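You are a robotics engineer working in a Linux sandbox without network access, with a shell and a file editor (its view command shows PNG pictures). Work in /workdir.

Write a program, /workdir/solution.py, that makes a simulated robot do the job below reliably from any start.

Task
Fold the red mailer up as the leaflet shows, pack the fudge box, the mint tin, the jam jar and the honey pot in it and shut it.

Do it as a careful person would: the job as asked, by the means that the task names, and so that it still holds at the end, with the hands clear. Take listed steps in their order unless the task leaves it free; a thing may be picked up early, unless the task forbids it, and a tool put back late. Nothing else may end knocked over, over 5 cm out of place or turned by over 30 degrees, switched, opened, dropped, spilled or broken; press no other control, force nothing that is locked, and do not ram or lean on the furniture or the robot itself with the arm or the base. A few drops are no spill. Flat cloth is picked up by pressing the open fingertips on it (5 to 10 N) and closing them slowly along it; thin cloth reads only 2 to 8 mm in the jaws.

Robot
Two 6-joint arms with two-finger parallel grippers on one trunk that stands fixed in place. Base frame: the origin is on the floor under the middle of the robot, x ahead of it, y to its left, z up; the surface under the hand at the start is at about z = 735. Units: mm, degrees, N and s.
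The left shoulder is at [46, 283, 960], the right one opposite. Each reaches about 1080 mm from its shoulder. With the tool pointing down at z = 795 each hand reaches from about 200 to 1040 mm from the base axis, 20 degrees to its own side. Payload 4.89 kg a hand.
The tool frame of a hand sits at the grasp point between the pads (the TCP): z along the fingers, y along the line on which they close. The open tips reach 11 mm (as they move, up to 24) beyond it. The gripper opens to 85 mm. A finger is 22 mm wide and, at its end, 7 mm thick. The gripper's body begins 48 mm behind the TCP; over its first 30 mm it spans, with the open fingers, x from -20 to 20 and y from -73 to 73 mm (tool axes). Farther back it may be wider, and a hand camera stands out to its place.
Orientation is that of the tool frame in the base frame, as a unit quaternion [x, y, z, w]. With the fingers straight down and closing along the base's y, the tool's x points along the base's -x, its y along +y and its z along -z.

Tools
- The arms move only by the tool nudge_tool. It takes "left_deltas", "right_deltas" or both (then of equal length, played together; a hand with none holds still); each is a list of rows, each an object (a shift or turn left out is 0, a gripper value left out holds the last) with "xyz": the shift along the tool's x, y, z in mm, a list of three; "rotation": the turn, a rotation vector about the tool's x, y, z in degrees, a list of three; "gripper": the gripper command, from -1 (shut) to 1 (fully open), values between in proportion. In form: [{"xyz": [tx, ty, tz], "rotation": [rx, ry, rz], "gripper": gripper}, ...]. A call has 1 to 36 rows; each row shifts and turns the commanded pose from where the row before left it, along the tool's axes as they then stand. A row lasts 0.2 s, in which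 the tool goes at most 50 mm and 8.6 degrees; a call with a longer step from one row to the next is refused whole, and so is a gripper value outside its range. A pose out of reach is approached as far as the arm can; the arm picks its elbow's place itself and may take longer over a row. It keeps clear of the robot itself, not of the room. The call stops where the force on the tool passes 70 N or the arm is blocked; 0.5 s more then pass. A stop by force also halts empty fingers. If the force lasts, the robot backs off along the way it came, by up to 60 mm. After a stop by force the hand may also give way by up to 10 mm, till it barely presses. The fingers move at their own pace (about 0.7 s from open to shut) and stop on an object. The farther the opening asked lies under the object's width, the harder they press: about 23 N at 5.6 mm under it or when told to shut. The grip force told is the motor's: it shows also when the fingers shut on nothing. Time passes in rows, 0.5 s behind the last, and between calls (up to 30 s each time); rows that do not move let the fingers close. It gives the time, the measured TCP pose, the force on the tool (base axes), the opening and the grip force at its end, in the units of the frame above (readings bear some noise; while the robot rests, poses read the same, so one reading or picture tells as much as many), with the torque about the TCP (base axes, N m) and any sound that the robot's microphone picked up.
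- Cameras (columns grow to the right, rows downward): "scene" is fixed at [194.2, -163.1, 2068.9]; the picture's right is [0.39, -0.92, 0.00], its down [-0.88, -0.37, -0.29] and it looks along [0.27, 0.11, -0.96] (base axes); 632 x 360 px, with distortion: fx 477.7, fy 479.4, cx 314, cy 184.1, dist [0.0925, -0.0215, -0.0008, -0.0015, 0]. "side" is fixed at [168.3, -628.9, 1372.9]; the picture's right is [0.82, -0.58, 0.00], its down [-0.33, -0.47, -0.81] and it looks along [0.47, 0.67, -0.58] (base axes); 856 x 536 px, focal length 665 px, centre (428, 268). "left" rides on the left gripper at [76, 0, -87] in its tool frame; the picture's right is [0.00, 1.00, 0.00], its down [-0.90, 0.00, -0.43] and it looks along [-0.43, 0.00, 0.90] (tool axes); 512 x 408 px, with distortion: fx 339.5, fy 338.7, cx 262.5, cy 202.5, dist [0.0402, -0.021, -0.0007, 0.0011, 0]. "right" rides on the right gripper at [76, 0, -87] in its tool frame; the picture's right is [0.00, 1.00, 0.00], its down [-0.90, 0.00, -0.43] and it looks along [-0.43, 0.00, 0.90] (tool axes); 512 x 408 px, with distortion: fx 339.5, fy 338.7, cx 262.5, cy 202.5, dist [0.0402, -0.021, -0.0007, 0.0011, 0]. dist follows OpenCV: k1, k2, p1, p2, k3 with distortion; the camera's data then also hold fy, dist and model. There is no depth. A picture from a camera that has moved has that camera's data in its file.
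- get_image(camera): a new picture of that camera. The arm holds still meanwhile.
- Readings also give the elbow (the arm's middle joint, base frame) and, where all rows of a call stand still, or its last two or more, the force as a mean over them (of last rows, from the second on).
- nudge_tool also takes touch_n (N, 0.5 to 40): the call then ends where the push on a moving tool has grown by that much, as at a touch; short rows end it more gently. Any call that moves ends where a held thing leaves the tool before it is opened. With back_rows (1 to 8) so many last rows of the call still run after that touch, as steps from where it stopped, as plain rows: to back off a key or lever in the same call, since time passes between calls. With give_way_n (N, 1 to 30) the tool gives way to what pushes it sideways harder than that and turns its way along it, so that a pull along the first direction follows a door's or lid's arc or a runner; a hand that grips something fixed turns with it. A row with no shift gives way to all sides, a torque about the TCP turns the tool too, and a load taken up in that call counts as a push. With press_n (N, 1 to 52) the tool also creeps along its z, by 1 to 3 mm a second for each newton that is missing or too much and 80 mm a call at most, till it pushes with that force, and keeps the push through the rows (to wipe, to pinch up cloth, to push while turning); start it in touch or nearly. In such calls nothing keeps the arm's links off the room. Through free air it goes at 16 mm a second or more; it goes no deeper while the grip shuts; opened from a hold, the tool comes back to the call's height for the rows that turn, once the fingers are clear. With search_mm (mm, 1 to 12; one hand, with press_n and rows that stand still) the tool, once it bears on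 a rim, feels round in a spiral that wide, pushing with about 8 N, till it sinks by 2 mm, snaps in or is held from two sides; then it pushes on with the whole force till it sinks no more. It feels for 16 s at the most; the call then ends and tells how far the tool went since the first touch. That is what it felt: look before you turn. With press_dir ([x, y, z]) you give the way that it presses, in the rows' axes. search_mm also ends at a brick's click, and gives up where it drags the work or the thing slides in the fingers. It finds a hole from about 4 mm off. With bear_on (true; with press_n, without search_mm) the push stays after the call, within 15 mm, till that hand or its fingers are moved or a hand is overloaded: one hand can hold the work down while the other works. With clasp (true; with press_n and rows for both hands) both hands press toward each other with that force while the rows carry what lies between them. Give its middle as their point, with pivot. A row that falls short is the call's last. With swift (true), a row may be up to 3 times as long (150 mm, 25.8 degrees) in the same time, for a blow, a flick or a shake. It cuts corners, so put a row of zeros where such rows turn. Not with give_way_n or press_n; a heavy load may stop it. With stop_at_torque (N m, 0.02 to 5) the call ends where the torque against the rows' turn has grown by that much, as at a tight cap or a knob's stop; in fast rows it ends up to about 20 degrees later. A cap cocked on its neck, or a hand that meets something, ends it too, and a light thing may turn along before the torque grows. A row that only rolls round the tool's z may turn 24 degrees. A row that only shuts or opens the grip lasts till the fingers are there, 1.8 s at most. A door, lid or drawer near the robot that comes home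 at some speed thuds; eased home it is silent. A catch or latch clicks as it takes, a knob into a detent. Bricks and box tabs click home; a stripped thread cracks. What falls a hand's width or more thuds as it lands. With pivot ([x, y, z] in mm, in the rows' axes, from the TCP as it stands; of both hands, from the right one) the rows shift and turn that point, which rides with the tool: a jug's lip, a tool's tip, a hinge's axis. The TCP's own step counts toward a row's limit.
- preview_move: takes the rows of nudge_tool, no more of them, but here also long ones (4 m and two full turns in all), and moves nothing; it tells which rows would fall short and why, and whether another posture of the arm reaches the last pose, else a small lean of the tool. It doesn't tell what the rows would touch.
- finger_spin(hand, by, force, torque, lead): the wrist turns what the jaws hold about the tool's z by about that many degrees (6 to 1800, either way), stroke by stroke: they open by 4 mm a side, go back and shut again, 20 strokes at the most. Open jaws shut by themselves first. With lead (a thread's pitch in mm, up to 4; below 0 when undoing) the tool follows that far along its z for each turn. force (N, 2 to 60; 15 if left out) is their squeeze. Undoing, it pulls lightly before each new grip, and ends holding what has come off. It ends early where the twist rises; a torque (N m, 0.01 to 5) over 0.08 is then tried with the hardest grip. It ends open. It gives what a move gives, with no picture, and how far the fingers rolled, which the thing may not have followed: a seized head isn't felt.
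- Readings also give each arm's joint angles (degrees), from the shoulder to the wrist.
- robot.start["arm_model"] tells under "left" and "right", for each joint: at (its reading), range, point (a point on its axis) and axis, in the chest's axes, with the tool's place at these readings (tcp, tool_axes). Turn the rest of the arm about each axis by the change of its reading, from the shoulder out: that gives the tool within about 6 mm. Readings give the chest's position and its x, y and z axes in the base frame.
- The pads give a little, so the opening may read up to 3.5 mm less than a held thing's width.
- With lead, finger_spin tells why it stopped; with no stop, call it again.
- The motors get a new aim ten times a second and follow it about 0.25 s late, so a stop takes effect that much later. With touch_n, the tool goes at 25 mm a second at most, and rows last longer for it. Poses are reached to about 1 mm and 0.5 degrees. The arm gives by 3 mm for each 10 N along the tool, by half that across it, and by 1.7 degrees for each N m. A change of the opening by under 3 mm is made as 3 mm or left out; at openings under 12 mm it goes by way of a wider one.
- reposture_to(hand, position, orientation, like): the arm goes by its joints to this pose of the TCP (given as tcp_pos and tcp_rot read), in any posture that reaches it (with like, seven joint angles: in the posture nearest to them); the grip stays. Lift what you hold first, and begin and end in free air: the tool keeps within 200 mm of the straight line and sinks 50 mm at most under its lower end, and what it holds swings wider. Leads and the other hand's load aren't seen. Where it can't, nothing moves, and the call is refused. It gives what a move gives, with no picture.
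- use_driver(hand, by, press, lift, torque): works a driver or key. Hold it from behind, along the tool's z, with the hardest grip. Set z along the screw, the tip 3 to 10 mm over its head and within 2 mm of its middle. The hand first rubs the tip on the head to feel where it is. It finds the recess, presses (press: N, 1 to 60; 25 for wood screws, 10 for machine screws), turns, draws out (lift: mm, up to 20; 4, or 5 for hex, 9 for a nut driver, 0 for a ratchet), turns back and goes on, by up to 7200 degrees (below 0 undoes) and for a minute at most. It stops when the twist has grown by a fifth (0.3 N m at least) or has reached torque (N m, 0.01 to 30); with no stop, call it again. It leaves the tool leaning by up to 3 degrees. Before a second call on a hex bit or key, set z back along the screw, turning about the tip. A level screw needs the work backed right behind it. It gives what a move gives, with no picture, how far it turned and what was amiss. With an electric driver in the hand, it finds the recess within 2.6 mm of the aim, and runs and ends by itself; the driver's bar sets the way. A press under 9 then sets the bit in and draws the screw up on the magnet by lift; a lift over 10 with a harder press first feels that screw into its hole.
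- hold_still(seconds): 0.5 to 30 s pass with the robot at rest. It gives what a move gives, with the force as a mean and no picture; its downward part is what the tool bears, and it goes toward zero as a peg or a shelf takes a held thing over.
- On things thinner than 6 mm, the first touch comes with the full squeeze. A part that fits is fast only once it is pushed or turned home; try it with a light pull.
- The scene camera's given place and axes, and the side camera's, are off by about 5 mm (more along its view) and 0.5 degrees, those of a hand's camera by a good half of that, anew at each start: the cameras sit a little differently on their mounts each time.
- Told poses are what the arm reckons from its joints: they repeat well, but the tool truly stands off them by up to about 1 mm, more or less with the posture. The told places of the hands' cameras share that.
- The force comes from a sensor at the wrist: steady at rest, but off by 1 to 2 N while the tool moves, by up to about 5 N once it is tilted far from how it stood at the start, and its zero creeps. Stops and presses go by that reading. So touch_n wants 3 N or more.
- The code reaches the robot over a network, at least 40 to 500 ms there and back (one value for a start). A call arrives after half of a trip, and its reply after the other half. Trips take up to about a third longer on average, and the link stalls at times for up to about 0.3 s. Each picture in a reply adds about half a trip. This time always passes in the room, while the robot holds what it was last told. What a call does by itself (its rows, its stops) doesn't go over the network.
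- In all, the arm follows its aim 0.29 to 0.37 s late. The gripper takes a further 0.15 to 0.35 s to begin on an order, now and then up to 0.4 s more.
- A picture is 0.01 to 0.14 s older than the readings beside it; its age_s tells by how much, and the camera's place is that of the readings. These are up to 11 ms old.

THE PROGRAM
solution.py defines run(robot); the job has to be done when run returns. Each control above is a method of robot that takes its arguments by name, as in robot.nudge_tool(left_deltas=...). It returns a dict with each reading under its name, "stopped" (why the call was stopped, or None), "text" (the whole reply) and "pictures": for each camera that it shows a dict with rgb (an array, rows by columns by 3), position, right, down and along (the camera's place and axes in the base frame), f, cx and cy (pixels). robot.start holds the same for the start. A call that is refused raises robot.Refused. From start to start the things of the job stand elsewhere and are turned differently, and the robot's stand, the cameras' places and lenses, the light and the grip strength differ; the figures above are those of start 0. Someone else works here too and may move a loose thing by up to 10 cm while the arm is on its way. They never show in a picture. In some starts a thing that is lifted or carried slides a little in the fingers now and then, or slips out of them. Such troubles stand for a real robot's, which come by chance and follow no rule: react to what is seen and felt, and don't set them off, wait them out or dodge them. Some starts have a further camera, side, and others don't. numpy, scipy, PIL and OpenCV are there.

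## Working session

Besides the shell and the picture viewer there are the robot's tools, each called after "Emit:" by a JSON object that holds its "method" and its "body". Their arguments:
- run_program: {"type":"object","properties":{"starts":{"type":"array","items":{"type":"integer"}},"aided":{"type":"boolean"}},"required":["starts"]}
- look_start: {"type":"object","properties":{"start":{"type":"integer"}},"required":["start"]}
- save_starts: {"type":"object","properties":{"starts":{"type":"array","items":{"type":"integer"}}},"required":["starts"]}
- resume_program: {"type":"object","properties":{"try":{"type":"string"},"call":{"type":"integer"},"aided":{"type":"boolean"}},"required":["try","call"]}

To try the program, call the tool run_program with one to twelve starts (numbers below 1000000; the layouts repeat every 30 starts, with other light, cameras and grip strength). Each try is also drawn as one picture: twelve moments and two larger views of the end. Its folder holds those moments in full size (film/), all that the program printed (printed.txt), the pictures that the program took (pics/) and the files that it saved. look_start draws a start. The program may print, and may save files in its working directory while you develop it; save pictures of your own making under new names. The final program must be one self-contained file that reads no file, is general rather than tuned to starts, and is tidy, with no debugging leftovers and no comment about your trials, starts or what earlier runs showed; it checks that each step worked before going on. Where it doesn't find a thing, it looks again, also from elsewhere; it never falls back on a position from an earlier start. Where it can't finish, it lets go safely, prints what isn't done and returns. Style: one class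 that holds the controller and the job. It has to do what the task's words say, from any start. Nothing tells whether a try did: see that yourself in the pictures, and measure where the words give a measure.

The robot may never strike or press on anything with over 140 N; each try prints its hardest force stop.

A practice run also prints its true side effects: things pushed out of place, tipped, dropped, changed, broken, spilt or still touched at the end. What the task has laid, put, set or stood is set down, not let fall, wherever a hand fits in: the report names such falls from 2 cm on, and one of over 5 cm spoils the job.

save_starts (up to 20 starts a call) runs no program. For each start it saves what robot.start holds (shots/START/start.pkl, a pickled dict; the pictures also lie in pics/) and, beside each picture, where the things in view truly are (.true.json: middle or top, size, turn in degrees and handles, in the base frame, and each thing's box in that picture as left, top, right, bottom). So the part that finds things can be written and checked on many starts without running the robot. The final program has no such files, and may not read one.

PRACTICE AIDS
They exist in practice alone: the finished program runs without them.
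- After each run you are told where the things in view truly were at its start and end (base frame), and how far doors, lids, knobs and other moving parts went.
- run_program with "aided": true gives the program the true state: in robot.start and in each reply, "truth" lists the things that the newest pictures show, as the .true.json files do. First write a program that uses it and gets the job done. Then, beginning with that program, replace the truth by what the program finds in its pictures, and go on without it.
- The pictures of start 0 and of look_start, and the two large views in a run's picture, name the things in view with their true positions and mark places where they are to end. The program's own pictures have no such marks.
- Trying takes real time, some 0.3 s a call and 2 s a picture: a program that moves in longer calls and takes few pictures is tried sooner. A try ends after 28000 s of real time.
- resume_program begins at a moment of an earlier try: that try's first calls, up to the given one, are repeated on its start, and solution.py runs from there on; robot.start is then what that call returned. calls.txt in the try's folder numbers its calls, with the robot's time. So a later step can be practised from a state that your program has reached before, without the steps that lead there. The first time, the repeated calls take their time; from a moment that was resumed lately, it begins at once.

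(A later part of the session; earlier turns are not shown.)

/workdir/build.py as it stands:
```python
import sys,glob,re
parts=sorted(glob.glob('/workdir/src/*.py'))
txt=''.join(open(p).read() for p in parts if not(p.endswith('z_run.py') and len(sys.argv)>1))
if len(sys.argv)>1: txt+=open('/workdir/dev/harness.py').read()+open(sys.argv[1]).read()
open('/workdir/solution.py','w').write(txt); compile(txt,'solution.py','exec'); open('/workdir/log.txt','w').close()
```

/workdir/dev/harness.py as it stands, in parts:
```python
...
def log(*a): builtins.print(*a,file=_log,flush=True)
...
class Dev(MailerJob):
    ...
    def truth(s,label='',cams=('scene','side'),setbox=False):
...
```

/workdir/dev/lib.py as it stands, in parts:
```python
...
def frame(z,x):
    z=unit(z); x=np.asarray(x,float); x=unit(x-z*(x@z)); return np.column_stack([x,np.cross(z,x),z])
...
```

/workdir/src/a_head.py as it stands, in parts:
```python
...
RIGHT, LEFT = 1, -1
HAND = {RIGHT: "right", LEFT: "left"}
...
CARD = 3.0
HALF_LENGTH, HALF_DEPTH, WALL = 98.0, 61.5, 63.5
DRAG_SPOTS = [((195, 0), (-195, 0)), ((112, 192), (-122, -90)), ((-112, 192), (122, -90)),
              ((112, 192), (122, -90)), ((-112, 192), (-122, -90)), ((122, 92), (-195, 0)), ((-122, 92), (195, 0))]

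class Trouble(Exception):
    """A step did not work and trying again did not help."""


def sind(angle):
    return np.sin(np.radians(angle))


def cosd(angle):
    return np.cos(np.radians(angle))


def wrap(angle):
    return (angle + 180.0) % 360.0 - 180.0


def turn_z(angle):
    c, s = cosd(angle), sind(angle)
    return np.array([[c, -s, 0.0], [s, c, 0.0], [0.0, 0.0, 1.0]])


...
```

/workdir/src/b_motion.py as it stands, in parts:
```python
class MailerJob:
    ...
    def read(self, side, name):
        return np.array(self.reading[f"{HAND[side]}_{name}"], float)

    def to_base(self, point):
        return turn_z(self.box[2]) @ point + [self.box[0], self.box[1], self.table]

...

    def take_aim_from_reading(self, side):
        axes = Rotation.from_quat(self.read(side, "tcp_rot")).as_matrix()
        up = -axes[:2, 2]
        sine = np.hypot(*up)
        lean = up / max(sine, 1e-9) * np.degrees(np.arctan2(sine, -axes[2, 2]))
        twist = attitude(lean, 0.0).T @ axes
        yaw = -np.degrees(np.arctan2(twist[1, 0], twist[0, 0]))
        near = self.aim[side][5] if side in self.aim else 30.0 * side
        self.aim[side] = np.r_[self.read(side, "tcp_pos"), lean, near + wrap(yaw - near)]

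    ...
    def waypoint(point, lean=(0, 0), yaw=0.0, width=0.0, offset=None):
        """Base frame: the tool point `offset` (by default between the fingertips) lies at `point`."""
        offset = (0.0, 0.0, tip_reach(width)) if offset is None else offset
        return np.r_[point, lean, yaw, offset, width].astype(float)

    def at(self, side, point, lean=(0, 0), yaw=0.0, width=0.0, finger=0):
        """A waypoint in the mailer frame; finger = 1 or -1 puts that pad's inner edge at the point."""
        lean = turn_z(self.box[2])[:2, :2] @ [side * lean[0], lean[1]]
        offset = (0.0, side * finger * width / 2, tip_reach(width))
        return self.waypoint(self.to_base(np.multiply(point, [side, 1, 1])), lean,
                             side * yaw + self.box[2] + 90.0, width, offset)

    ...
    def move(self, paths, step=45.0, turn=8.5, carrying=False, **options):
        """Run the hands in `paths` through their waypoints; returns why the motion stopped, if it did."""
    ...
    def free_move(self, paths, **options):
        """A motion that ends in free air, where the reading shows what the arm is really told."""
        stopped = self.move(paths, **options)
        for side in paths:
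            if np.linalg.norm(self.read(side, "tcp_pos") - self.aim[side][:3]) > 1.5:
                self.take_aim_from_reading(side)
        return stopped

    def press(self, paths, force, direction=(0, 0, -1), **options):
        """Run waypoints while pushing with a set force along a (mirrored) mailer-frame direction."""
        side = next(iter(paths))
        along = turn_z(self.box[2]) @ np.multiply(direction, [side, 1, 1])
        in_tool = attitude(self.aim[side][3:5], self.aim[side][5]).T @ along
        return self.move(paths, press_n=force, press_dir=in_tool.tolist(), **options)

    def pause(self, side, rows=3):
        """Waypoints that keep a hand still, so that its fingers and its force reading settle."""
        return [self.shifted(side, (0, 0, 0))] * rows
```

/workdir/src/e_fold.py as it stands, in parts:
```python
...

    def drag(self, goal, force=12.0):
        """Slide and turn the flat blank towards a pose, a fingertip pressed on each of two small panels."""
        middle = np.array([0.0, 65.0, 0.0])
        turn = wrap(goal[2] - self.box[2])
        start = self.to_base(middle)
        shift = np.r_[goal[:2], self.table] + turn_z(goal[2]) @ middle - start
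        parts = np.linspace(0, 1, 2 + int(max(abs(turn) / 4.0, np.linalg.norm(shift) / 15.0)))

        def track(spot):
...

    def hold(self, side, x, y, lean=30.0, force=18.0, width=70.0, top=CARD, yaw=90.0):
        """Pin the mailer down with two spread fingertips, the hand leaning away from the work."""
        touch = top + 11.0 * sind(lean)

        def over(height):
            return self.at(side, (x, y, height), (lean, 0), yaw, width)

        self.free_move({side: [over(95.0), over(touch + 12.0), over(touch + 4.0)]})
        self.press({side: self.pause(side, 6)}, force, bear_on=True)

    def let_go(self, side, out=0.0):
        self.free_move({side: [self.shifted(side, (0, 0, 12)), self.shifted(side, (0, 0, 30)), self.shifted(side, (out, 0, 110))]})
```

Emit:
{"method": "resume_program", "body": {"try": "016_start23", "call": 17, "aided": true}}

```text
start 23: the program ran to its end; ended at 73 s after 28 calls; force stops 1, the hardest at 70 N; side effects: gift box is still touched; picture: runs/017_start23/film.png
truly, at the start (base frame, mm): red mailer middle [612.0, -38.0, 736.0], turned -102.0 degrees; fudge box middle [820.0, -294.0, 746.0], turned 84.0 degrees; red mailer inside top [616.0, -39.0, 738.0], turned -102.0 degrees; mint tin middle [570.0, -405.0, 747.0], turned -159.0 degrees; jam jar middle [611.0, 277.0, 753.0], turned 24.0 degrees; honey pot middle [839.0, 176.0, 753.0], turned 43.0 degrees; red mailer left inner wall middle [653.0, 157.0, 736.0], turned to 0.0 degrees (shut 90.0, open 0.0); red mailer left wall top middle [646.0, 123.0, 736.0], turned to 0.0 degrees (shut 90.0, open 0.0); red mailer left front ear middle [548.0, 101.0, 736.0], turned to -0.0 degrees (shut 90.0, open 0.0); red mailer left outer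 wall middle [639.0, 89.0, 736.0], turned to 0.0 degrees (shut 90.0, open 0.0); red mailer right inner wall middle [570.0, -233.0, 736.0], turned to 0.0 degrees (shut 90.0, open 0.0); red mailer right wall top middle [577.0, -199.0, 736.0], turned to 0.0 degrees (shut 90.0, open 0.0); red mailer right outer wall middle [584.0, -165.0, 736.0], turned to 0.0 degrees (shut 90.0, open 0.0); red mailer left back ear middle [727.0, 63.0, 736.0], turned to 0.0 degrees (shut 90.0, open 0.0); red mailer right back ear middle [676.0, -177.0, 736.0], turned to 0.0 degrees (shut 90.0, open 0.0); red mailer right front ear middle [496.0, -138.0, 736.0], turned to -0.0 degrees (shut 90.0, open 0.0)
truly, at the end (base frame, mm): red mailer middle [596.0, 0.0, 736.0], turned -85.0 degrees; fudge box middle [816.0, -308.0, 746.0], turned 100.0 degrees; red mailer inside top [600.0, 0.0, 738.0], turned -85.0 degrees; mint tin middle [570.0, -405.0, 747.0], turned -159.0 degrees; jam jar middle [611.0, 277.0, 753.0], turned 24.0 degrees; honey pot middle [837.0, 183.0, 753.0], turned 42.0 degrees; red mailer left outer wall middle [586.0, 129.0, 737.0], turned to 0.1 degrees (shut 90.0, open 0.0); red mailer right inner wall middle [612.0, -199.0, 737.0], turned to 0.4 degrees (shut 90.0, open 0.0); red mailer left wall top middle [583.0, 164.0, 737.0], turned to -0.2 degrees (shut 90.0, open 0.0); red mailer left back ear middle [678.0, 129.0, 737.0], turned to 0.0 degrees (shut 90.0, open 0.0); red mailer left front ear middle [495.0, 114.0, 737.0], turned to 0.0 degrees (shut 90.0, open 0.0); red mailer right wall top middle [609.0, -165.0, 737.0], turned to 0.4 degrees (shut 90.0, open 0.0); red mailer back wall middle [689.0, 7.0, 737.0], turned to 0.0 degrees (shut 90.0, open 0.0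); red mailer front wall middle [504.0, -8.0, 737.0], turned to 0.1 degrees (shut 90.0, open 0.0); red mailer left inner wall middle [580.0, 198.0, 737.0], turned to 0.2 degrees (shut 90.0, open 0.0); red mailer right outer wall middle [606.0, -130.0, 736.0], turned to -0.0 degrees (shut 90.0, open 0.0)
truly, parts that move: red mailer left inner wall turns from 90 (shut) to 0 (open) degrees: 0 at the start, 0 to 0.2 on the way, 0.2 at the end; red mailer left wall top turns from 90 (shut) to 0 (open) degrees: 0 at the start, -0.2 to 0 on the way, -0.2 at the end; red mailer left front ear turns from 90 (shut) to 0 (open) degrees: -0 at the start, -0 to -0 on the way, 0 at the end; red mailer left outer wall turns from 90 (shut) to 0 (open) degrees: 0 at the start, -0.1 to 0.1 on the way, 0.1 at the end; red mailer right inner wall turns from 90 (shut) to 0 (open) degrees: 0 at the start, 0 to 0.5 on the way, 0.4 at the end; red mailer right wall top turns from 90 (shut) to 0 (open) degrees: 0 at the start, -0.5 to 0.4 on the way, 0.4 at the end; red mailer right outer wall turns from 90 (shut) to 0 (open) degrees: 0 at the start, -0.1 to 0 on the way, -0 at the end; red mailer left back ear turns from 90 (shut) to 0 (open) degrees: 0 at the start, 0 to 0 on the way, 0 at the end
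```

```bash
cd /workdir; cat log.txt
```

```text
----------- 07:43:03
== start [594.0, -1.0, 737.0] -86.0 tilt 0 lBE=0 lFE=0 lI=0 lO=0 lT=-0 rBE=0 rFE=0 rI=0 rO=0 rT=-0
t32.3 L tip[59.5 -0.8 12.8] e[-0.6 -0.7 0.1] F[-1.  0.3 -0.4] w70.4 
t34.9 L tip[59.4 0.3 6.8] e[-0. 0. 0.] F[-0.4 -4.2 35.8] w73.2 
t37.7 R tip[189.6 -30.2  6.9] e[-0.3 -0.2 -0.1] F[-0.2 -0.4 0. ] w12.1 
t40.0 R tip[189.9 -29.5  2.5] e[0. 0. 0.] F[0.3 -2.8 13.5] w12.1 
t41.1 R tip[190.2 -27.5  2.3] e[0.3 -1.7 -0.2] F[1.1 -8. 15. ] w12.7 
t42.3 R tip[189.8 -24.1  2.3] e[-0.1 -2.3 -0.2] F[1.6 -9. 15.3] w13.3 
t44.0 R tip[189.3 -8.9  2.2] e[-0.5 -2. -0.3] F[0.1 -9.8 16.6] w13.3 
t46.8 R tip[189.3 -8.7  2.2] e[-0.6 -1.9 -0.3] F[-0.5 -9.7 16.5] w13.3 
t48.6 R tip[189.6 -6.6 42.3] e[-0.2 -0. -0.2] F[0.1 0.4 -0.5] w12.1 
== card y [596.0, 0.0, 736.0] -85.0 tilt 0 BW=0 FW=0 lBE=0 lFE=0 lO=0 lT=-0 rFE=0 rI=0 rO=0 rT=-0
t50.3 R tip[119.4  0.1  7.2] e[-0.6 0.1 0.2] F[0.  0.2 -0.1] w12.1 
t52.6 R tip[119.7 -0.2  2.6] e[0. 0. 0.] F[1.3 -3. 15.5] w12.4 
t53.8 R tip[119.8  0.2  2.5] e[-3.6 0.5 -0.1] F[-9.3 -3.3 14.8] w12.4 
t54.9 R tip[124.4  0.9  2.6] e[-3.1 1.1 0. ] F[-9.6 -0.6 13.6] w12.1 
t56.6 R tip[139.3  1.1  2.6] e[-3.2 1.2 0. ] F[-9.6 -0. 12.8] w12.1 
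t59.4 R tip[139.4  1.2  2.4] e[-3.  1.3 -0.2] F[-9.5 0.3 13.1] w12.1 
t60.3 R tip[143.3 -0.7 36.7] e[0.6 -0.4 -5.9] F[0.  0.3 -0.7] w12.1 
== card x [596.0, 0.0, 736.0] -85.0 tilt 0 BW=0 lBE=0 lFE=0 lO=0 lT=-0 rBE=0 rFE=0 rI=0 rO=-0 rT=0
t62.2 R tip[259.5 -29.8  4.1] e[-0.4 0.2 0.1] F[0.  0.4 -0.3] w12.1 
t64.5 R tip[260.2 -29.2 -0.4] e[0. 0. 0.] F[-0.1 -2.9 14.7] w12.1 
t66.3 R tip[260. -25.3 -0.3] e[0. 0. 0.] F[-0.5 -2.3 4.7] w8.7 stops so far: 1, the hardest at 70 N | stopped in row 2 (right hand): the force on the tool passed its limit at 70 N (the readings are from after the stop); the commanded pose is now the measured one
t67.4 R tip[260. -22.3 -0.4] e[0. -1. -0.1] F[0.6 -2.5 3.5] w12.4 stops so far: 1, the hardest at 70 N
t69.2 R tip[260.2 -6.6 -0.4] e[0.2 -0.4 -0.1] F[-0.7 -2.  3.1] w12.4 stops so far: 1, the hardest at 70 N
t71.9 R tip[260.2 -6.5 -0.4] e[0.2 -0.3 -0.1] F[-0.6 -1.7 3.1] w12.4 stops so far: 1, the hardest at 70 N
t72.8 R tip[260.4 -7.  38.7] e[0.4 -0.8 -1. ] F[0.1 0.7 -0.6] w12.4 stops so far: 1, the hardest at 70 N
== table y [596.0, 0.0, 736.0] -85.0 tilt 0 BW=0 FW=0 lBE=0 lFE=0 lI=0 lO=0 lT=-0 rI=0 rO=-0 rT=0
real 55
```

```bash
cd /workdir; python3 - <<'E'
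p='src/e_fold.py'; t=open(p).read()
a=t.index('    def drag('); b=t.index('    def hold(')
t=t[:a]+'''    def slide_blank(self, goal):
        """One stroke towards a pose: the flat blank is caged by two opposite corners, each between open fingertips."""
        opening = 58.0
        turn = wrap(goal[2] - self.box[2])
        start = self.to_base(BLANK_MIDDLE)
        shift = np.r_[goal[:2], self.table] + turn_z(goal[2]) @ BLANK_MIDDLE - start
        parts = np.linspace(0, 1, 2 + int(max(abs(turn) / 4.0, np.linalg.norm(shift) / 18.0)))

        def place(corner, part, gap=0.0):
            spot = np.add(corner, np.sign(corner) * ((11.0 - opening / 2) / np.sqrt(2) + gap))
            return start + part * shift + turn_z(self.box[2] + part * turn) @ (np.r_[spot, 0] - BLANK_MIDDLE)

        def merit(corners):
            left, right = (np.array([place(corners[side], part) for part in parts]) for side in (LEFT, RIGHT))
            slant = np.abs(np.degrees(np.arctan2(*(left - right)[:, :2].T)))
            fine = (slant < 56) & (np.minimum(left[:, 0], right[:, 0]) > self.edge + 25)
            count = int(np.cumprod(fine).sum())
            return count, -slant[:max(count, 1)].max()

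        corners = max(({side: (flip * a[0], a[1]), -side: (flip * b[0], b[1])}
                       for a, b in CAGE_CORNERS for flip in (1, -1) for side in HAND), key=merit)
        parts = parts[:max(merit(corners)[0], 1)]

        def cage(side, part, gap, height):
            diagonal = np.degrees(np.arctan2(*np.sign(corners[side])[::-1])) + self.box[2] + turn * parts[-1] / 2
            yaw = 30.0 * side + wrap(2 * (diagonal - 30.0 * side)) / 2 + turn * (part - parts[-1] / 2)
            return self.waypoint(place(corners[side], part, gap) + [0, 0, height], (0, 0), yaw, opening)

        self.free_move({side: [cage(side, 0, 6, 100), cage(side, 0, 6, 12)] for side in HAND})
        self.move({side: [cage(side, 0, 6, 3)] + [cage(side, 0, 6, 0.3)] * 2 + [cage(side, part, 1.0, 0.3) for part in parts]
                   + [cage(side, parts[-1], 1.0, 0.3)] for side in HAND}, step=25.0)
        self.free_move({side: [cage(side, parts[-1], 5, 3), cage(side, parts[-1], 5, 100)] for side in HAND})
        return corners,turn*parts[-1]

'''+t[b:]
open(p,'w').write(t)
p='src/a_head.py'; t=open(p).read()
a=t.index('DRAG_SPOTS'); b=t.index('\n\nclass Trouble')
t=t[:a]+'''BLANK_MIDDLE = np.array([0.0, 65.0, 0.0])
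CAGE_CORNERS = [(a, b) for a in ((229.5, 57.0), (82.5, 301.0)) for b in ((-229.5, -57.0), (-152.5, -121.5))]
'''+t[b:]
open(p,'w').write(t)
E
cat > dev/x1.py <<'E'
def experiment(j):
    j.edge=478
    j.truth('start',('scene',),setbox=True)
    for goal in ((610,-20,-125),(610,0,-70),(583,0,-90)):
        log(j.slide_blank(np.array(goal,float)))
        j.truth(f'dragged {goal}',('scene',),setbox=True)
E
python3 build.py dev/x1.py
```

```text
(no output)
```

Emit:
{"method": "run_program", "body": {"starts": [23], "aided": true}}

```text
start 23: the program ran to its end; ended at 27 s after 13 calls; force stops 0; side effects: none; picture: runs/018_start23/film.png
truly, at the start (base frame, mm): red mailer middle [612.0, -38.0, 736.0], turned -102.0 degrees; fudge box middle [820.0, -294.0, 746.0], turned 84.0 degrees; red mailer inside top [616.0, -39.0, 738.0], turned -102.0 degrees; mint tin middle [570.0, -405.0, 747.0], turned -159.0 degrees; jam jar middle [611.0, 277.0, 753.0], turned 24.0 degrees; honey pot middle [839.0, 176.0, 753.0], turned 43.0 degrees; red mailer left inner wall middle [653.0, 157.0, 736.0], turned to 0.0 degrees (shut 90.0, open 0.0); red mailer left wall top middle [646.0, 123.0, 736.0], turned to 0.0 degrees (shut 90.0, open 0.0); red mailer left front ear middle [548.0, 101.0, 736.0], turned to -0.0 degrees (shut 90.0, open 0.0); red mailer left outer wall middle [639.0, 89.0, 736.0], turned to 0.0 degrees (shut 90.0, open 0.0); red mailer right inner wall middle [570.0, -233.0, 736.0], turned to 0.0 degrees (shut 90.0, open 0.0); red mailer right wall top middle [577.0, -199.0, 736.0], turned to 0.0 degrees (shut 90.0, open 0.0); red mailer right outer wall middle [584.0, -165.0, 736.0], turned to 0.0 degrees (shut 90.0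, open 0.0); red mailer left back ear middle [727.0, 63.0, 736.0], turned to 0.0 degrees (shut 90.0, open 0.0); red mailer right back ear middle [676.0, -177.0, 736.0], turned to 0.0 degrees (shut 90.0, open 0.0); red mailer right front ear middle [496.0, -138.0, 736.0], turned to -0.0 degrees (shut 90.0, open 0.0)
truly, at the end (base frame, mm): red mailer middle [617.0, 2.0, 737.0], turned -101.0 degrees; fudge box middle [820.0, -294.0, 746.0], turned 84.0 degrees; red mailer inside top [621.0, 2.0, 738.0], turned -101.0 degrees; mint tin middle [570.0, -405.0, 747.0], turned -159.0 degrees; jam jar middle [611.0, 277.0, 753.0], turned 24.0 degrees; honey pot middle [839.0, 176.0, 753.0], turned 43.0 degrees; red mailer right inner wall middle [579.0, -193.0, 737.0], turned to 0.0 degrees (shut 90.0, open 0.0); red mailer right wall top middle [585.0, -160.0, 737.0], turned to -0.0 degrees (shut 90.0, open 0.0); red mailer left front ear middle [550.0, 140.0, 737.0], turned to 0.0 degrees (shut 90.0, open 0.0); red mailer right back ear middle [683.0, -135.0, 737.0], turned to 0.0 degrees (shut 90.0, open 0.0); red mailer right outer wall middle [592.0, -125.0, 737.0], turned to 0.0 degrees (shut 90.0, open 0.0); red mailer left inner wall middle [655.0, 198.0, 737.0], turned to 0.0 degrees (shut 90.0, open 0.0); red mailer left wall top middle [648.0, 164.0, 737.0], turned to -0.0 degrees (shut 90.0, open 0.0); red mailer left outer wall middle [641.0, 130.0, 737.0], turned to 0.0 degrees (shut 90.0, open 0.0); red mailer right lid wing middle [778.0, -142.0, 737.0], turned to 0.0 degrees (shut 90.0, open 0.0); red mailer right front ear middle [503.0, -100.0, 737.0], turned to 0.0 degrees (shut 90.0, open 0.0)
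truly, parts that move: red mailer left inner wall turns from 90 (shut) to 0 (open) degrees: 0 at the start, 0 to 0.2 on the way, 0 at the end; red mailer left wall top turns from 90 (shut) to 0 (open) degrees: 0 at the start, -0.2 to 0 on the way, -0 at the end; red mailer left front ear turns from 90 (shut) to 0 (open) degrees: -0 at the start, -0 to -0 on the way, 0 at the end; red mailer left outer wall turns from 90 (shut) to 0 (open) degrees: 0 at the start, 0 to 0 on the way, 0 at the end; red mailer right inner wall turns from 90 (shut) to 0 (open) degrees: 0 at the start, 0 to 0 on the way, 0 at the end; red mailer right wall top turns from 90 (shut) to 0 (open) degrees: 0 at the start, 0 to 0 on the way, -0 at the end; red mailer right outer wall turns from 90 (shut) to 0 (open) degrees: 0 at the start, 0 to 0 on the way, 0 at the end; red mailer left back ear turns from 90 (shut) to 0 (open) degrees: 0 at the start, 0 to 0 on the way, 0 at the end
```

```bash
cd /workdir; cat log.txt; cat runs/018*/calls.txt | tail -2
```

```text
----------- 07:46:20
== start [612.0, -38.0, 736.0] -102.0 tilt 0 lBE=0 lFE=-0 lI=0 lO=0 lT=0 rBE=0 rFE=-0 rI=0 rO=0 rT=0
t4.3 R tip[222.7 49.6 11.6] e[-0.1 -0.6 -0.5] F[-0.3 0.1 0.2] w58.3 L tip[145.6 -114.9  12.6] e[-0.3 -0.1 0.5] F[-0.4 0.6 0.7] w58.3 
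t7.4 R tip[201.2 -49.6 -0.2] e[0.3 -0.5 -0.6] F[0.6 0.6 0.3] w58.3 L tip[189.1 -51.1  1.9] e[-0.6 0.6 1.5] F[0.4 -1.4 2.2] w58.3 
t8.9 R tip[206.8 -47.2 99.1] e[0.6 -0.2 -1. ] F[-0.9 0.5 -0.2] w58.3 L tip[194.5 -53.5 99.8] e[-0.4 0.4 -0.3] F[-0.1 0.2 -0.7] w58.3 
({1: (229.5, 57.0), -1: (-152.5, -121.5)}, np.float64(-23.0))
== dragged (610, -20, -125) [596.0, -14.0, 737.0] -121.0 tilt 0 FW=0 lFE=-0 lI=0 lO=0 lT=-0 rBE=0 rFE=0 rI=0 rO=0 rT=-0
t14.5 R tip[223.7 50.1 11.5] e[0.8 -0.1 -0.6] F[0.2 -0.2 0.3] w58.3 L tip[222.4 -50.  12.5] e[-0.4 0.3 0.4] F[0.3 -0.4 0. ] w58.3 
t18.6 R tip[98.2 193.  -0. ] e[-0.2 -0.2 -0.4] F[0.5 0.1 -0.1] w58.3 L tip[132. -187.1  0.4] e[0. 0.2 0. ] F[0.3 0.3 0. ] w58.3 
t20.2 R tip[99. 198.8 99.4] e[0.8 -0.1 -0.7] F[0.1 -0.1 -0.5] w58.3 L tip[131.6 -193.2 100.4] e[-0.1 -0.3 0.3] F[-0.4 -0.5 -0.7] w58.3 
({1: (229.5, 57.0), -1: (-229.5, -57.0)}, np.float64(47.07692307692308))
== dragged (610, 0, -70) [619.0, -1.0, 737.0] -106.0 tilt 0 BW=-0 lFE=0 lO=0 lT=-0 LID=0 rBE=0 rI=0 rW=-0 rO=0 rT=-0
t22.3 R tip[223.5 49.9 11.2] e[0.7 -0.3 -0.9] F[0.2 -0.4 -0.1] w58.3 L tip[222.2 -50.  13.3] e[-0.6 0.2 1.2] F[-0.1 0.1 1. ] w58.3 
t25.0 R tip[206.  68.7  0.1] e[0.2 0.1 -0.3] F[0.2 -0.  0.1] w58.3 L tip[187.4 -138.4  -0.1] e[-0.6 0.1 -0.5] F[-0.3 0.6 -0.8] w58.3 
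t26.6 R tip[209.3 74.1 99. ] e[0.7 0.5 -1.1] F[-0.3 0.4 -0.6] w58.3 L tip[190.4 -143.7  99.7] e[-0.3 -0.3 -0.4] F[-0.6 0.5 -0.5] w58.3 
({1: (229.5, 57.0), -1: (-229.5, -57.0)}, np.float64(16.0))
== dragged (583, 0, -90) [617.0, 2.0, 737.0] -101.0 tilt 0 lFE=0 lI=0 lO=0 lT=-0 rBE=0 rFE=0 rI=0 rW=0 rO=0 rT=-0
real 25
12 26.6 s nudge_tool
13 26.8 s get_image
```

```bash
cd /workdir; python3 - <<'E'
p='src/e_fold.py'; t=open(p).read()
t=t.replace("return count, -slant[:max(count, 1)].max()","return count, -abs(abs(np.degrees(np.arctan(np.divide(*np.subtract(corners[LEFT], corners[RIGHT]))))) - 45)")
a=t.index("        self.move({side: [cage(side, 0, 6, 3)]"); b=t.index("        self.free_move({side: [cage(side, parts[-1], 5, 3)")
t=t[:a]+'''        low = {side: -0.7 - self.sag(side)[2] for side in HAND}
        self.move({side: [cage(side, 0, 6, 3)] + [cage(side, 0, 6, low[side])] * 2 for side in HAND})
        for chunk in np.array_split(parts,3):
          self.move({side: [cage(side, part, 1.0, low[side]) for part in chunk] for side in HAND}, step=25.0)
          self.truth('mid',('scene',))
'''+t[b:]
open(p,'w').write(t)
p='src/b_motion.py'; t=open(p).read()
t=t.replace('''    def take_aim_from_reading''','''    def sag(self, side):
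        """How far a hand stands off its aim, in the base frame."""
        return self.read(side, "tcp_pos") - self.aim[side][:3]

    def take_aim_from_reading''')
t=t.replace('np.linalg.norm(self.read(side, "tcp_pos") - self.aim[side][:3]) > 1.5','np.linalg.norm(self.sag(side)) > 2.0')
open(p,'w').write(t)
p='src/a_head.py'; t=open(p).read()
a=t.index('CAGE_CORNERS'); b=t.index('\n\nclass Trouble')
t=t[:a]+'''CAGE_CORNERS = [((82.5, 301.0), (-229.5, -57.0)), ((82.5, 301.0), (-152.5, -121.5)), ((229.5, 57.0), (-152.5, -121.5))]
'''+t[b:]
open(p,'w').write(t)
E
python3 build.py dev/x1.py
```

```text
(no output)
```

Emit:
{"method": "run_program", "body": {"starts": [23], "aided": true}}

```text
start 23: the program ran to its end; ended at 33 s after 31 calls; force stops 0; side effects: none; picture: runs/019_start23/film.png
truly, at the start (base frame, mm): red mailer middle [612.0, -38.0, 736.0], turned -102.0 degrees; fudge box middle [820.0, -294.0, 746.0], turned 84.0 degrees; red mailer inside top [616.0, -39.0, 738.0], turned -102.0 degrees; mint tin middle [570.0, -405.0, 747.0], turned -159.0 degrees; jam jar middle [611.0, 277.0, 753.0], turned 24.0 degrees; honey pot middle [839.0, 176.0, 753.0], turned 43.0 degrees; red mailer left inner wall middle [653.0, 157.0, 736.0], turned to 0.0 degrees (shut 90.0, open 0.0); red mailer left wall top middle [646.0, 123.0, 736.0], turned to 0.0 degrees (shut 90.0, open 0.0); red mailer left front ear middle [548.0, 101.0, 736.0], turned to -0.0 degrees (shut 90.0, open 0.0); red mailer left outer wall middle [639.0, 89.0, 736.0], turned to 0.0 degrees (shut 90.0, open 0.0); red mailer right inner wall middle [570.0, -233.0, 736.0], turned to 0.0 degrees (shut 90.0, open 0.0); red mailer right wall top middle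 [577.0, -199.0, 736.0], turned to 0.0 degrees (shut 90.0, open 0.0); red mailer right outer wall middle [584.0, -165.0, 736.0], turned to 0.0 degrees (shut 90.0, open 0.0); red mailer left back ear middle [727.0, 63.0, 736.0], turned to 0.0 degrees (shut 90.0, open 0.0); red mailer right back ear middle [676.0, -177.0, 736.0], turned to 0.0 degrees (shut 90.0, open 0.0); red mailer right front ear middle [496.0, -138.0, 736.0], turned to -0.0 degrees (shut 90.0, open 0.0)
truly, at the end (base frame, mm): red mailer middle [584.0, -1.0, 737.0], turned -90.0 degrees; fudge box middle [820.0, -294.0, 746.0], turned 84.0 degrees; red mailer inside top [588.0, -1.0, 738.0], turned -90.0 degrees; mint tin middle [570.0, -405.0, 747.0], turned -159.0 degrees; jam jar middle [611.0, 277.0, 753.0], turned 24.0 degrees; honey pot middle [839.0, 176.0, 753.0], turned 43.0 degrees; red mailer left inner wall middle [582.0, 198.0, 737.0], turned to 0.0 degrees (shut 90.0, open 0.0); red mailer left wall top middle [583.0, 164.0, 737.0], turned to -0.0 degrees (shut 90.0, open 0.0); red mailer tuck flap middle [856.0, 1.0, 737.0], turned to -0.0 degrees (shut 90.0, open 0.0); red mailer left outer wall middle [583.0, 129.0, 737.0], turned to 0.3 degrees (shut 90.0, open 0.0); red mailer left front ear middle [491.0, 121.0, 737.0], turned to 0.0 degrees (shut 90.0, open 0.0); red mailer right lid wing middle [770.0, -110.0, 737.0], turned to 0.1 degrees (shut 90.0, open 0.0); red mailer lid middle [768.0, 0.0, 737.0], turned to 0.0 degrees (shut 90.0, open 0.0); red mailer left back ear middle [675.0, 122.0, 737.0], turned to 0.0 degrees (shut 90.0, open 0.0); leaflet middle [1085.0, -13.0, 868.0], turned -92.0 degrees; red mailer right back ear middle [676.0, -123.0, 737.0], turned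 to 0.1 degrees (shut 90.0, open 0.0)
truly, parts that move: red mailer left inner wall turns from 90 (shut) to 0 (open) degrees: 0 at the start, 0 to 0 on the way, 0 at the end; red mailer left wall top turns from 90 (shut) to 0 (open) degrees: 0 at the start, -0.1 to 0 on the way, -0 at the end; red mailer left front ear turns from 90 (shut) to 0 (open) degrees: -0 at the start, -0 to -0 on the way, 0 at the end; red mailer left outer wall turns from 90 (shut) to 0 (open) degrees: 0 at the start, 0 to 0.3 on the way, 0.3 at the end; red mailer right inner wall turns from 90 (shut) to 0 (open) degrees: 0 at the start, 0 to 0 on the way, 0 at the end; red mailer right wall top turns from 90 (shut) to 0 (open) degrees: 0 at the start, 0 to 0 on the way, 0 at the end; red mailer right outer wall turns from 90 (shut) to 0 (open) degrees: 0 at the start, 0 to 0 on the way, 0 at the end; red mailer left back ear turns from 90 (shut) to 0 (open) degrees: 0 at the start, 0 to 0 on the way, 0 at the end
```

```bash
cd /workdir; cut -c1-170 log.txt; cat runs/019*/calls.txt | tail -2
```

```text
----------- 07:48:01
== start [612.0, -38.0, 736.0] -102.0 tilt 0 lBE=0 lFE=-0 lI=0 lO=0 lT=0 rBE=0 rFE=-0 rI=0 rO=0 rT=0
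t4.3 R tip[75.4 294.  11.8] e[-0.4 -0.3 -0.3] F[-0.3 0.4 0.1] w58.3 L tip[222.4 -50.6 12.7] e[-0.3 -0.3 0.6] F[0.5 0.1 -0.1] w58.3 
t5.7 R tip[76.1 294.1 -0.2] e[0.3 -0.2 0.1] F[0. -0.1 2. ] w58.3 L tip[222.4 -50.3 -0.8] e[-0.4 -0.1 0.4] F[0.2 0.6 0.4] w58.3 
t7.1 R tip[103.7 273.5 -0.1] e[0.9 -0.8 0.2] F[0.1 1.3 3.7] w58.3 L tip[227.3 -18.7 -0.7] e[-0.5 0.2 0.5] F[0.5 -2.4 1.4] w58.3 
== mid [610.0, -32.0, 737.0] -110.0 tilt 0 BW=-0 lBE=0 lFE=0 lI=0 lO=0 lT=-0 LID=0 rBE=0 rW=0 TUCK=-0
t8.5 R tip[133.1 254.9 -0.3] e[0.1 -0.5 0. ] F[-1.7 0.7 3.1] w58.3 L tip[233.  8.7 -0.6] e[-0.7 -0.2 0.6] F[0.2 -0.6 -0.5] w58.3 
== mid [609.0, -27.0, 737.0] -117.0 tilt 0 BW=-0 lBE=0 lFE=0 lI=0 lO=0 lT=-0 LID=0 rBE=0 rW=0 TUCK=-0
t9.8 R tip[161.2 232.3 -0.3] e[0.2 -0.6 0. ] F[-0.8 1.  3.2] w58.3 L tip[235.2 37.4 -0.7] e[-0.2 -0.3 0.5] F[0.9 -1.5 -1.1] w58.3 
== mid [610.0, -22.0, 736.0] -125.0 tilt 0 BW=-0 lBE=0 lFE=0 lI=0 lO=0 lT=-0 LID=0 rBE=0 rW=0 TUCK=-0
t11.6 R tip[166.5 234.4 99. ] e[0.3 -0.7 -1.1] F[0.4 -0. -0.7] w58.3 L tip[240.4 35.7 99.6] e[-0.2 0.1 -0.5] F[0.6 -0.5 -0.9] w58.3 
({1: (82.5, 301.0), -1: (-229.5, -57.0)}, np.float64(-23.0))
== dragged (610, -20, -125) [610.0, -22.0, 737.0] -125.0 tilt 0 BW=-0 lBE=0 lFE=0 lI=0 lO=0 lT=-0 LID=0 rBE=0 rW=0 TUCK=-0
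t13.1 R tip[76.1 293.8 11.4] e[0.3 -0.5 -0.7] F[-0.4 0.1 0.2] w58.3 L tip[222.6 -49.4 12.6] e[-0.1 0.9 0.5] F[-0.2 -0.5 0.2] w58.3 
t14.5 R tip[75.9 294.3 -0.1] e[0.2 0. -0.2] F[0.1 -0.2 2.1] w58.3 L tip[222.8 -50.1 -0.3] e[0. 0.2 0.8] F[0.1 -0.4 0.3] w58.3 
t16.0 R tip[8.7 290.2  0.1] e[0.5 -0.2 0. ] F[1.6 1.2 1.6] w58.3 L tip[205.6 -95.7 -0.8] e[-0.4 0.3 0.3] F[-0.6 0.2 0.3] w58.3 
== mid [604.0, -15.0, 737.0] -114.0 tilt 0 lBE=0 lFE=0 lI=0 lW=0 lO=0 lT=-0 LID=-0 rBE=0 rW=0 TUCK=0
t17.8 R tip[-76.2 275.6 -0.2] e[0.1 -0.8 -0.3] F[1.1 1.4 2.9] w58.3 L tip[177.7 -153.8  -0.6] e[-0.2 -0.3 0.5] F[-0.4 0.4 0.2] w58.3 
== mid [602.0, -9.0, 737.0] -98.0 tilt 0 lBE=0 lFE=0 lI=0 lW=0 lO=0 lT=-0 LID=0 rBE=0 rW=0 TUCK=0
t19.3 R tip[-138.4 254.4  -0.1] e[-0.3 -0.2 -0.2] F[0.9 1.5 2.1] w58.3 L tip[149.2 -186.3  -0.5] e[-0.5 0.7 0.6] F[-0.7 -0.3 -0.8] w58.3 
== mid [603.0, -6.0, 737.0] -86.0 tilt 0 lBE=0 lFE=0 lI=0 lO=-0 lT=-0 LID=0 rBE=0 rW=0 TUCK=-0
t21.0 R tip[-137.4 259.8  99.3] e[0.1 -0.5 -0.8] F[0.  0.1 -1. ] w58.3 L tip[149.7 -192.6 100. ] e[-0.5 0.1 -0.1] F[0.2 -0.2 -0.5] w58.3 
({1: (82.5, 301.0), -1: (-229.5, -57.0)}, np.float64(39.28571428571428))
== dragged (610, 0, -70) [603.0, -6.0, 736.0] -86.0 tilt 0 lBE=0 lFE=0 lI=0 lO=0 lT=-0 LID=0 rBE=0 rW=0 TUCK=-0
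t26.8 R tip[76. 293.7 12.1] e[0.1 -0.5 0. ] F[-0.2 0.2 0.3] w58.3 L tip[222.5 -50.1 12.5] e[-0.2 0.2 0.4] F[-0.2 0.5 -0.1] w58.3 
t28.1 R tip[75.9 294.1 -0. ] e[0. -0.1 0.6] F[-0.4 -0.8 2.7] w58.3 L tip[222.7 -50.2 -0.3] e[-0.  0.1 0.7] F[0.4 -0.3 0.4] w58.3 
t29.1 R tip[72.1 289.7 -0.2] e[1.2 0.4 0.4] F[0.7 1.9 2.2] w58.3 L tip[216.9 -45.1 -0.5] e[-0.9 0.2 0.5] F[0.2 0.1 -0.7] w58.3 
== mid [603.0, -6.0, 736.0] -86.0 tilt 0 lBE=0 lFE=0 lI=0 lO=0 lT=-0 LID=0 rBE=0 rW=0 TUCK=-0
t30.2 R tip[77.9 277.4 -0.1] e[0.7 0.4 0.5] F[0.6 3.1 1.8] w58.3 L tip[222.5 -47.6 -0.3] e[-0.4 -0.1 0.7] F[0.7 -1.4 -0.6] w58.3 
== mid [594.0, -5.0, 737.0] -87.0 tilt 0 lBE=0 lFE=0 lI=0 lO=-0 lT=-0 LID=0 rBE=0 rW=0 TUCK=-0
t31.3 R tip[84.1 264.4 -0. ] e[0.6 0.2 0.6] F[1.2 4.1 1.7] w58.3 L tip[227.1 -50.  -0.4] e[-0.7 -0.4 0.6] F[1.8 -2.6 -1.4] w58.3 
== mid [584.0, -2.0, 737.0] -89.0 tilt 0 BW=-0 lBE=0 lFE=0 lI=0 lO=0 lT=-0 LID=0 rBE=0 rW=0 TUCK=-0
t33.1 R tip[88.4 267.3 99.2] e[0.7 -0.5 -0.9] F[0.  0.4 -0.8] w58.3 L tip[231.7 -53.6 100.2] e[-0.3 -0.4 0.1] F[-0.1 -0. -0.8] w58.3 
({1: (82.5, 301.0), -1: (-229.5, -57.0)}, np.float64(-4.0))
== dragged (583, 0, -90) [584.0, -1.0, 737.0] -90.0 tilt 0 lBE=0 lFE=0 lI=0 lO=0 lT=-0 LID=0 rBE=0 rW=0 TUCK=-0
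real 47
30 33.1 s nudge_tool
31 33.2 s get_image
```

```bash
cd /workdir; python3 - <<'E'
p='src/e_fold.py'; t=open(p).read()
a=t.index("        self.move({side: [cage(side, 0, 6, 3)]"); b=t.index("        self.free_move({side: [cage(side, parts[-1], 5, 3)")
t=t[:a]+'''        self.move({side: [cage(side, 0, 6, 3)] + [cage(side, 0, 6, low[side])] * 2
                   + [cage(side, part, 1.0, low[side]) for part in np.r_[parts, parts[-1]]] for side in HAND}, step=25.0)
'''+t[b:]
t=t.replace("        return corners,turn*parts[-1]\n","")
t+='''    def fold_front_wall(self):
        """Hook a fingertip under the overhanging edge and fold the wall well past upright."""
        def under(angle, radius):
            reach = np.interp(angle, [25, 60], [9.0, 1.5])
            tilt = np.interp(angle, [0, 30, 60, 120], [22, 32, 27, 0])
            point = (55, -(HALF_DEPTH + radius * cosd(angle) + reach * sind(angle)),
                     1.5 + radius * sind(angle) - reach * cosd(angle))
            return self.at(RIGHT, point, (np.interp(angle, [30, 90], [0, 15]), -tilt), 90, 70, finger=1)

        def radius(angle):
            return np.interp(angle, [0, 30, 70], [57, 53, 48])

        self.free_move({RIGHT: [self.at(RIGHT, (150, -140, 110), (0, -22), 90, 70, finger=1)]})
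        self.hold(LEFT, 30, 10)
        self.free_move({RIGHT: [self.at(RIGHT, (55, -132, 30), (0, -22), 90, 70, finger=1), under(0, 70)]})
        self.move({RIGHT: [under(0, radius(0))] * 2}, step=5.0)
        self.move({RIGHT: [under(angle, radius(angle)) for angle in range(0, 31, 5)]})
        self.truth('30')
        self.move({RIGHT: [under(angle, radius(angle)) for angle in range(36, 141, 8)]})
        self.truth('140')
        self.free_move({RIGHT: [under(angle, 48) for angle in range(125, 64, -15)] + [under(70, 130)]})

'''
open(p,'w').write(t)
E
cat > dev/x1.py <<'E'
def experiment(j):
    j.edge=478
    j.truth('start',('scene',),setbox=True)
    j.fold_front_wall()
    j.let_go(LEFT)
    j.truth('rel')
E
python3 build.py dev/x1.py
```

```text
(no output)
```

Emit:
{"method": "resume_program", "body": {"try": "019_start23", "call": 30, "aided": true}}

```text
start 23: the program ran to its end; ended at 58 s after 17 calls; force stops 0; side effects: none; picture: runs/020_start23/film.png
truly, at the start (base frame, mm): red mailer middle [612.0, -38.0, 736.0], turned -102.0 degrees; fudge box middle [820.0, -294.0, 746.0], turned 84.0 degrees; red mailer inside top [616.0, -39.0, 738.0], turned -102.0 degrees; mint tin middle [570.0, -405.0, 747.0], turned -159.0 degrees; jam jar middle [611.0, 277.0, 753.0], turned 24.0 degrees; honey pot middle [839.0, 176.0, 753.0], turned 43.0 degrees; red mailer left inner wall middle [653.0, 157.0, 736.0], turned to 0.0 degrees (shut 90.0, open 0.0); red mailer left wall top middle [646.0, 123.0, 736.0], turned to 0.0 degrees (shut 90.0, open 0.0); red mailer left front ear middle [548.0, 101.0, 736.0], turned to -0.0 degrees (shut 90.0, open 0.0); red mailer left outer wall middle [639.0, 89.0, 736.0], turned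 to 0.0 degrees (shut 90.0, open 0.0); red mailer right inner wall middle [570.0, -233.0, 736.0], turned to 0.0 degrees (shut 90.0, open 0.0); red mailer right wall top middle [577.0, -199.0, 736.0], turned to 0.0 degrees (shut 90.0, open 0.0); red mailer right outer wall middle [584.0, -165.0, 736.0], turned to 0.0 degrees (shut 90.0, open 0.0); red mailer left back ear middle [727.0, 63.0, 736.0], turned to 0.0 degrees (shut 90.0, open 0.0); red mailer right back ear middle [676.0, -177.0, 736.0], turned to 0.0 degrees (shut 90.0, open 0.0); red mailer right front ear middle [496.0, -138.0, 736.0], turned to -0.0 degrees (shut 90.0, open 0.0)
truly, at the end (base frame, mm): red mailer middle [602.0, 6.0, 736.0], turned -77.0 degrees; fudge box middle [820.0, -294.0, 746.0], turned 84.0 degrees; red mailer inside top [606.0, 7.0, 738.0], turned -77.0 degrees; mint tin middle [570.0, -405.0, 747.0], turned -159.0 degrees; jam jar middle [611.0, 277.0, 753.0], turned 24.0 degrees; honey pot middle [839.0, 176.0, 753.0], turned 43.0 degrees; red mailer front wall middle [522.0, -12.0, 760.0], turned to 48.3 degrees (shut 90.0, open 0.0); red mailer right front ear middle [550.0, -131.0, 759.0], turned to 0.1 degrees (shut 90.0, open 0.0); red mailer left front ear middle [496.0, 108.0, 759.0], turned to 0.0 degrees (shut 90.0, open 0.0); red mailer left outer wall middle [574.0, 133.0, 737.0], turned to 0.1 degrees (shut 90.0, open 0.0); red mailer back wall middle [693.0, 27.0, 737.0], turned to 0.0 degrees (shut 90.0, open 0.0); red mailer left back ear middle [665.0, 146.0, 737.0], turned to 0.1 degrees (shut 90.0, open 0.0); red mailer left wall top middle [566.0, 167.0, 737.0], turned to -0.0 degrees (shut 90.0, open 0.0); red mailer right outer wall middle [631.0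, -120.0, 737.0], turned to 0.3 degrees (shut 90.0, open 0.0); red mailer left inner wall middle [559.0, 201.0, 737.0], turned to 0.0 degrees (shut 90.0, open 0.0); red mailer right back ear middle [719.0, -93.0, 737.0], turned to 0.3 degrees (shut 90.0, open 0.0)
truly, parts that move: red mailer left inner wall turns from 90 (shut) to 0 (open) degrees: 0 at the start, 0 to 0 on the way, 0 at the end; red mailer left wall top turns from 90 (shut) to 0 (open) degrees: 0 at the start, -0.1 to 0 on the way, -0 at the end; red mailer left front ear turns from 90 (shut) to 0 (open) degrees: -0 at the start, -0 to -0 on the way, 0 at the end; red mailer left outer wall turns from 90 (shut) to 0 (open) degrees: 0 at the start, 0 to 0.3 on the way, 0.1 at the end; red mailer right inner wall turns from 90 (shut) to 0 (open) degrees: 0 at the start, 0 to 0 on the way, 0 at the end; red mailer right wall top turns from 90 (shut) to 0 (open) degrees: 0 at the start, 0 to 0 on the way, -0 at the end; red mailer right outer wall turns from 90 (shut) to 0 (open) degrees: 0 at the start, 0 to 0.3 on the way, 0.3 at the end; red mailer left back ear turns from 90 (shut) to 0 (open) degrees: 0 at the start, 0 to 0.1 on the way, 0.1 at the end
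```

```bash
cd /workdir; cut -c1-250 log.txt; cat runs/020*/calls.txt | tail -3
```

```text
----------- 07:50:42
== start [584.0, -1.0, 737.0] -90.0 tilt 0 lBE=0 lFE=0 lI=0 lO=0 lT=-0 LID=0 rBE=0 rW=0 TUCK=-0
t37.9 R tip[148.4 -107.4 124. ] e[-1.6 0.2 0.7] F[-1.  0.4 -0.7] w70.4 
t41.0 L tip[29.9 10.6 13.2] e[-0.2 0.6 0.5] F[-0.3 1.1 -0.6] w70.4 
t43.0 L tip[30.1 10.9 7. ] e[-0. 0. 0.] F[-1. -1.5 18.7] w71.9 
t44.5 R tip[52.9 -98.9  6.3] e[-2.2 0.2 0.6] F[-1.  0.1 -0.1] w70.4 
t46.0 R tip[55. -87.6  5.6] e[0.1 -1.4 -0.2] F[-2.3 -3.5 -1.1] w70.7 
t48.2 R tip[55.8 -82.5 39.5] e[0.9 -0.7 -0.4] F[-1.5 -3.1 -4.7] w70.7 
== 30 [585.0, -1.0, 736.0] -89.0 tilt 0 BW=0 FW=26 lBE=0 lFE=0 lI=0 lO=0 lT=-0 rFE=0 rO=0 rT=0
t52.2 R tip[55.9 4.7 38.2] e[0.8 -4.2 3.8] F[4.4 -16.1 11. ] w72.8 
== 140 [602.0, 6.0, 736.0] -77.0 tilt 0 BW=0 FW=92 lBE=0 lFE=0 lO=0 lT=-0 rBE=0 rFE=0 rO=0 rT=-0
t54.7 R tip[56.5 -75.4 136.9] e[0.4 -0.3 0.3] F[-1.2 -0.5 -1.5] w70.4 
t57.1 L tip[29.8 10.9 116.1] e[0.1 0. -0.3] F[-0.9 1. -1.2] w69.8 
== rel [602.0, 6.0, 736.0] -77.0 tilt 0 BW=0 FW=48 lBE=0 lFE=0 lI=0 lO=0 lT=-0 rBE=0 rFE=0 rO=0
real 28
45 57.1 s nudge_tool
46 57.2 s get_image
47 57.5 s get_image
```

```bash
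cd /workdir; python3 - <<'E'
p='src/e_fold.py'; t=open(p).read()
a=t.index('    def hold('); b=t.index('    def let_go')
t=t[:a]+'''    def hold(self, side, x, y, lean=(30, 0), yaw=90.0, width=70.0, force=22.0, top=CARD):
        """Pin the mailer down with two spread fingertips, the hand leaning away from the work."""
        touch = top + 11.0 * sind(np.hypot(*lean))
        self.free_move({side: [self.at(side, (x, y, touch + height), lean, yaw, width) for height in (90, 12, 3)]})
        self.press({side: self.pause(side, 6)}, force, bear_on=True)

'''+t[b:]
t=t.replace("self.hold(LEFT, 30, 10)","self.hold(LEFT, 50, 15, (8, 28), 0, 66)")
t=t.replace("(55, -","(60, -")
t+='''    def fold_back_wall(self):
        """Lift the tuck flap by its edge and carry it over, so that the back wall folds under the straight lid."""
        def edge(angle):
            radius = np.interp(angle, [0, 12, 25, 60], [237.5, 236.5, 232, 212])
            tilt = np.interp(angle, [0, 2, 14, 50, 100], [4, 4, 30, 30, 0])
            point = (40, HALF_DEPTH + radius * cosd(angle), radius * sind(angle) + self.low)
            return self.at(RIGHT, point, (np.interp(angle, [20, 80], [0, 15]), tilt), 90, 70, finger=-1)

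        self.low=-0.5
        self.free_move({RIGHT: [self.at(RIGHT, (40, 306, height), (0, 4), 90, 70, finger=-1) for height in (120, 12)]})
        self.hold(LEFT, 140, 5, (35, 0), 90, 70)
        self.move({RIGHT: [self.at(RIGHT, (40, 306, self.low), (0, 4), 90, 70, finger=-1)] * 2}, step=6.0)
        self.move({RIGHT: [edge(0)] * 3}, step=3.0)
        self.move({RIGHT: [edge(angle) for angle in range(1, 6, 1)]})
        self.truth('5',('side','right'))
        self.move({RIGHT: [edge(angle) for angle in range(7, 26, 2)]})
        self.truth('25',('side','right'))
        self.move({RIGHT: [edge(angle) for angle in range(30, 91, 6)]})
        self.truth('90')
        self.move({RIGHT: [edge(angle) for angle in range(96, 151, 6)]})
        self.truth('150')
        self.free_move({RIGHT: [edge(angle) for angle in range(140, 69, -10)] + [self.at(RIGHT, (40, 170, 290), (15, 15), 90, 70, finger=-1)]})

'''
open(p,'w').write(t)
E
cat > dev/x1.py <<'E'
def experiment(j):
    j.edge=478
    j.truth('start',('scene',),setbox=True)
    j.fold_front_wall()
    j.let_go(LEFT)
    j.truth('rel',setbox=True)
    j.fold_back_wall()
    j.let_go(LEFT)
    j.truth('rel',setbox=True)
E
python3 build.py dev/x1.py
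```

```text
(no output)
```

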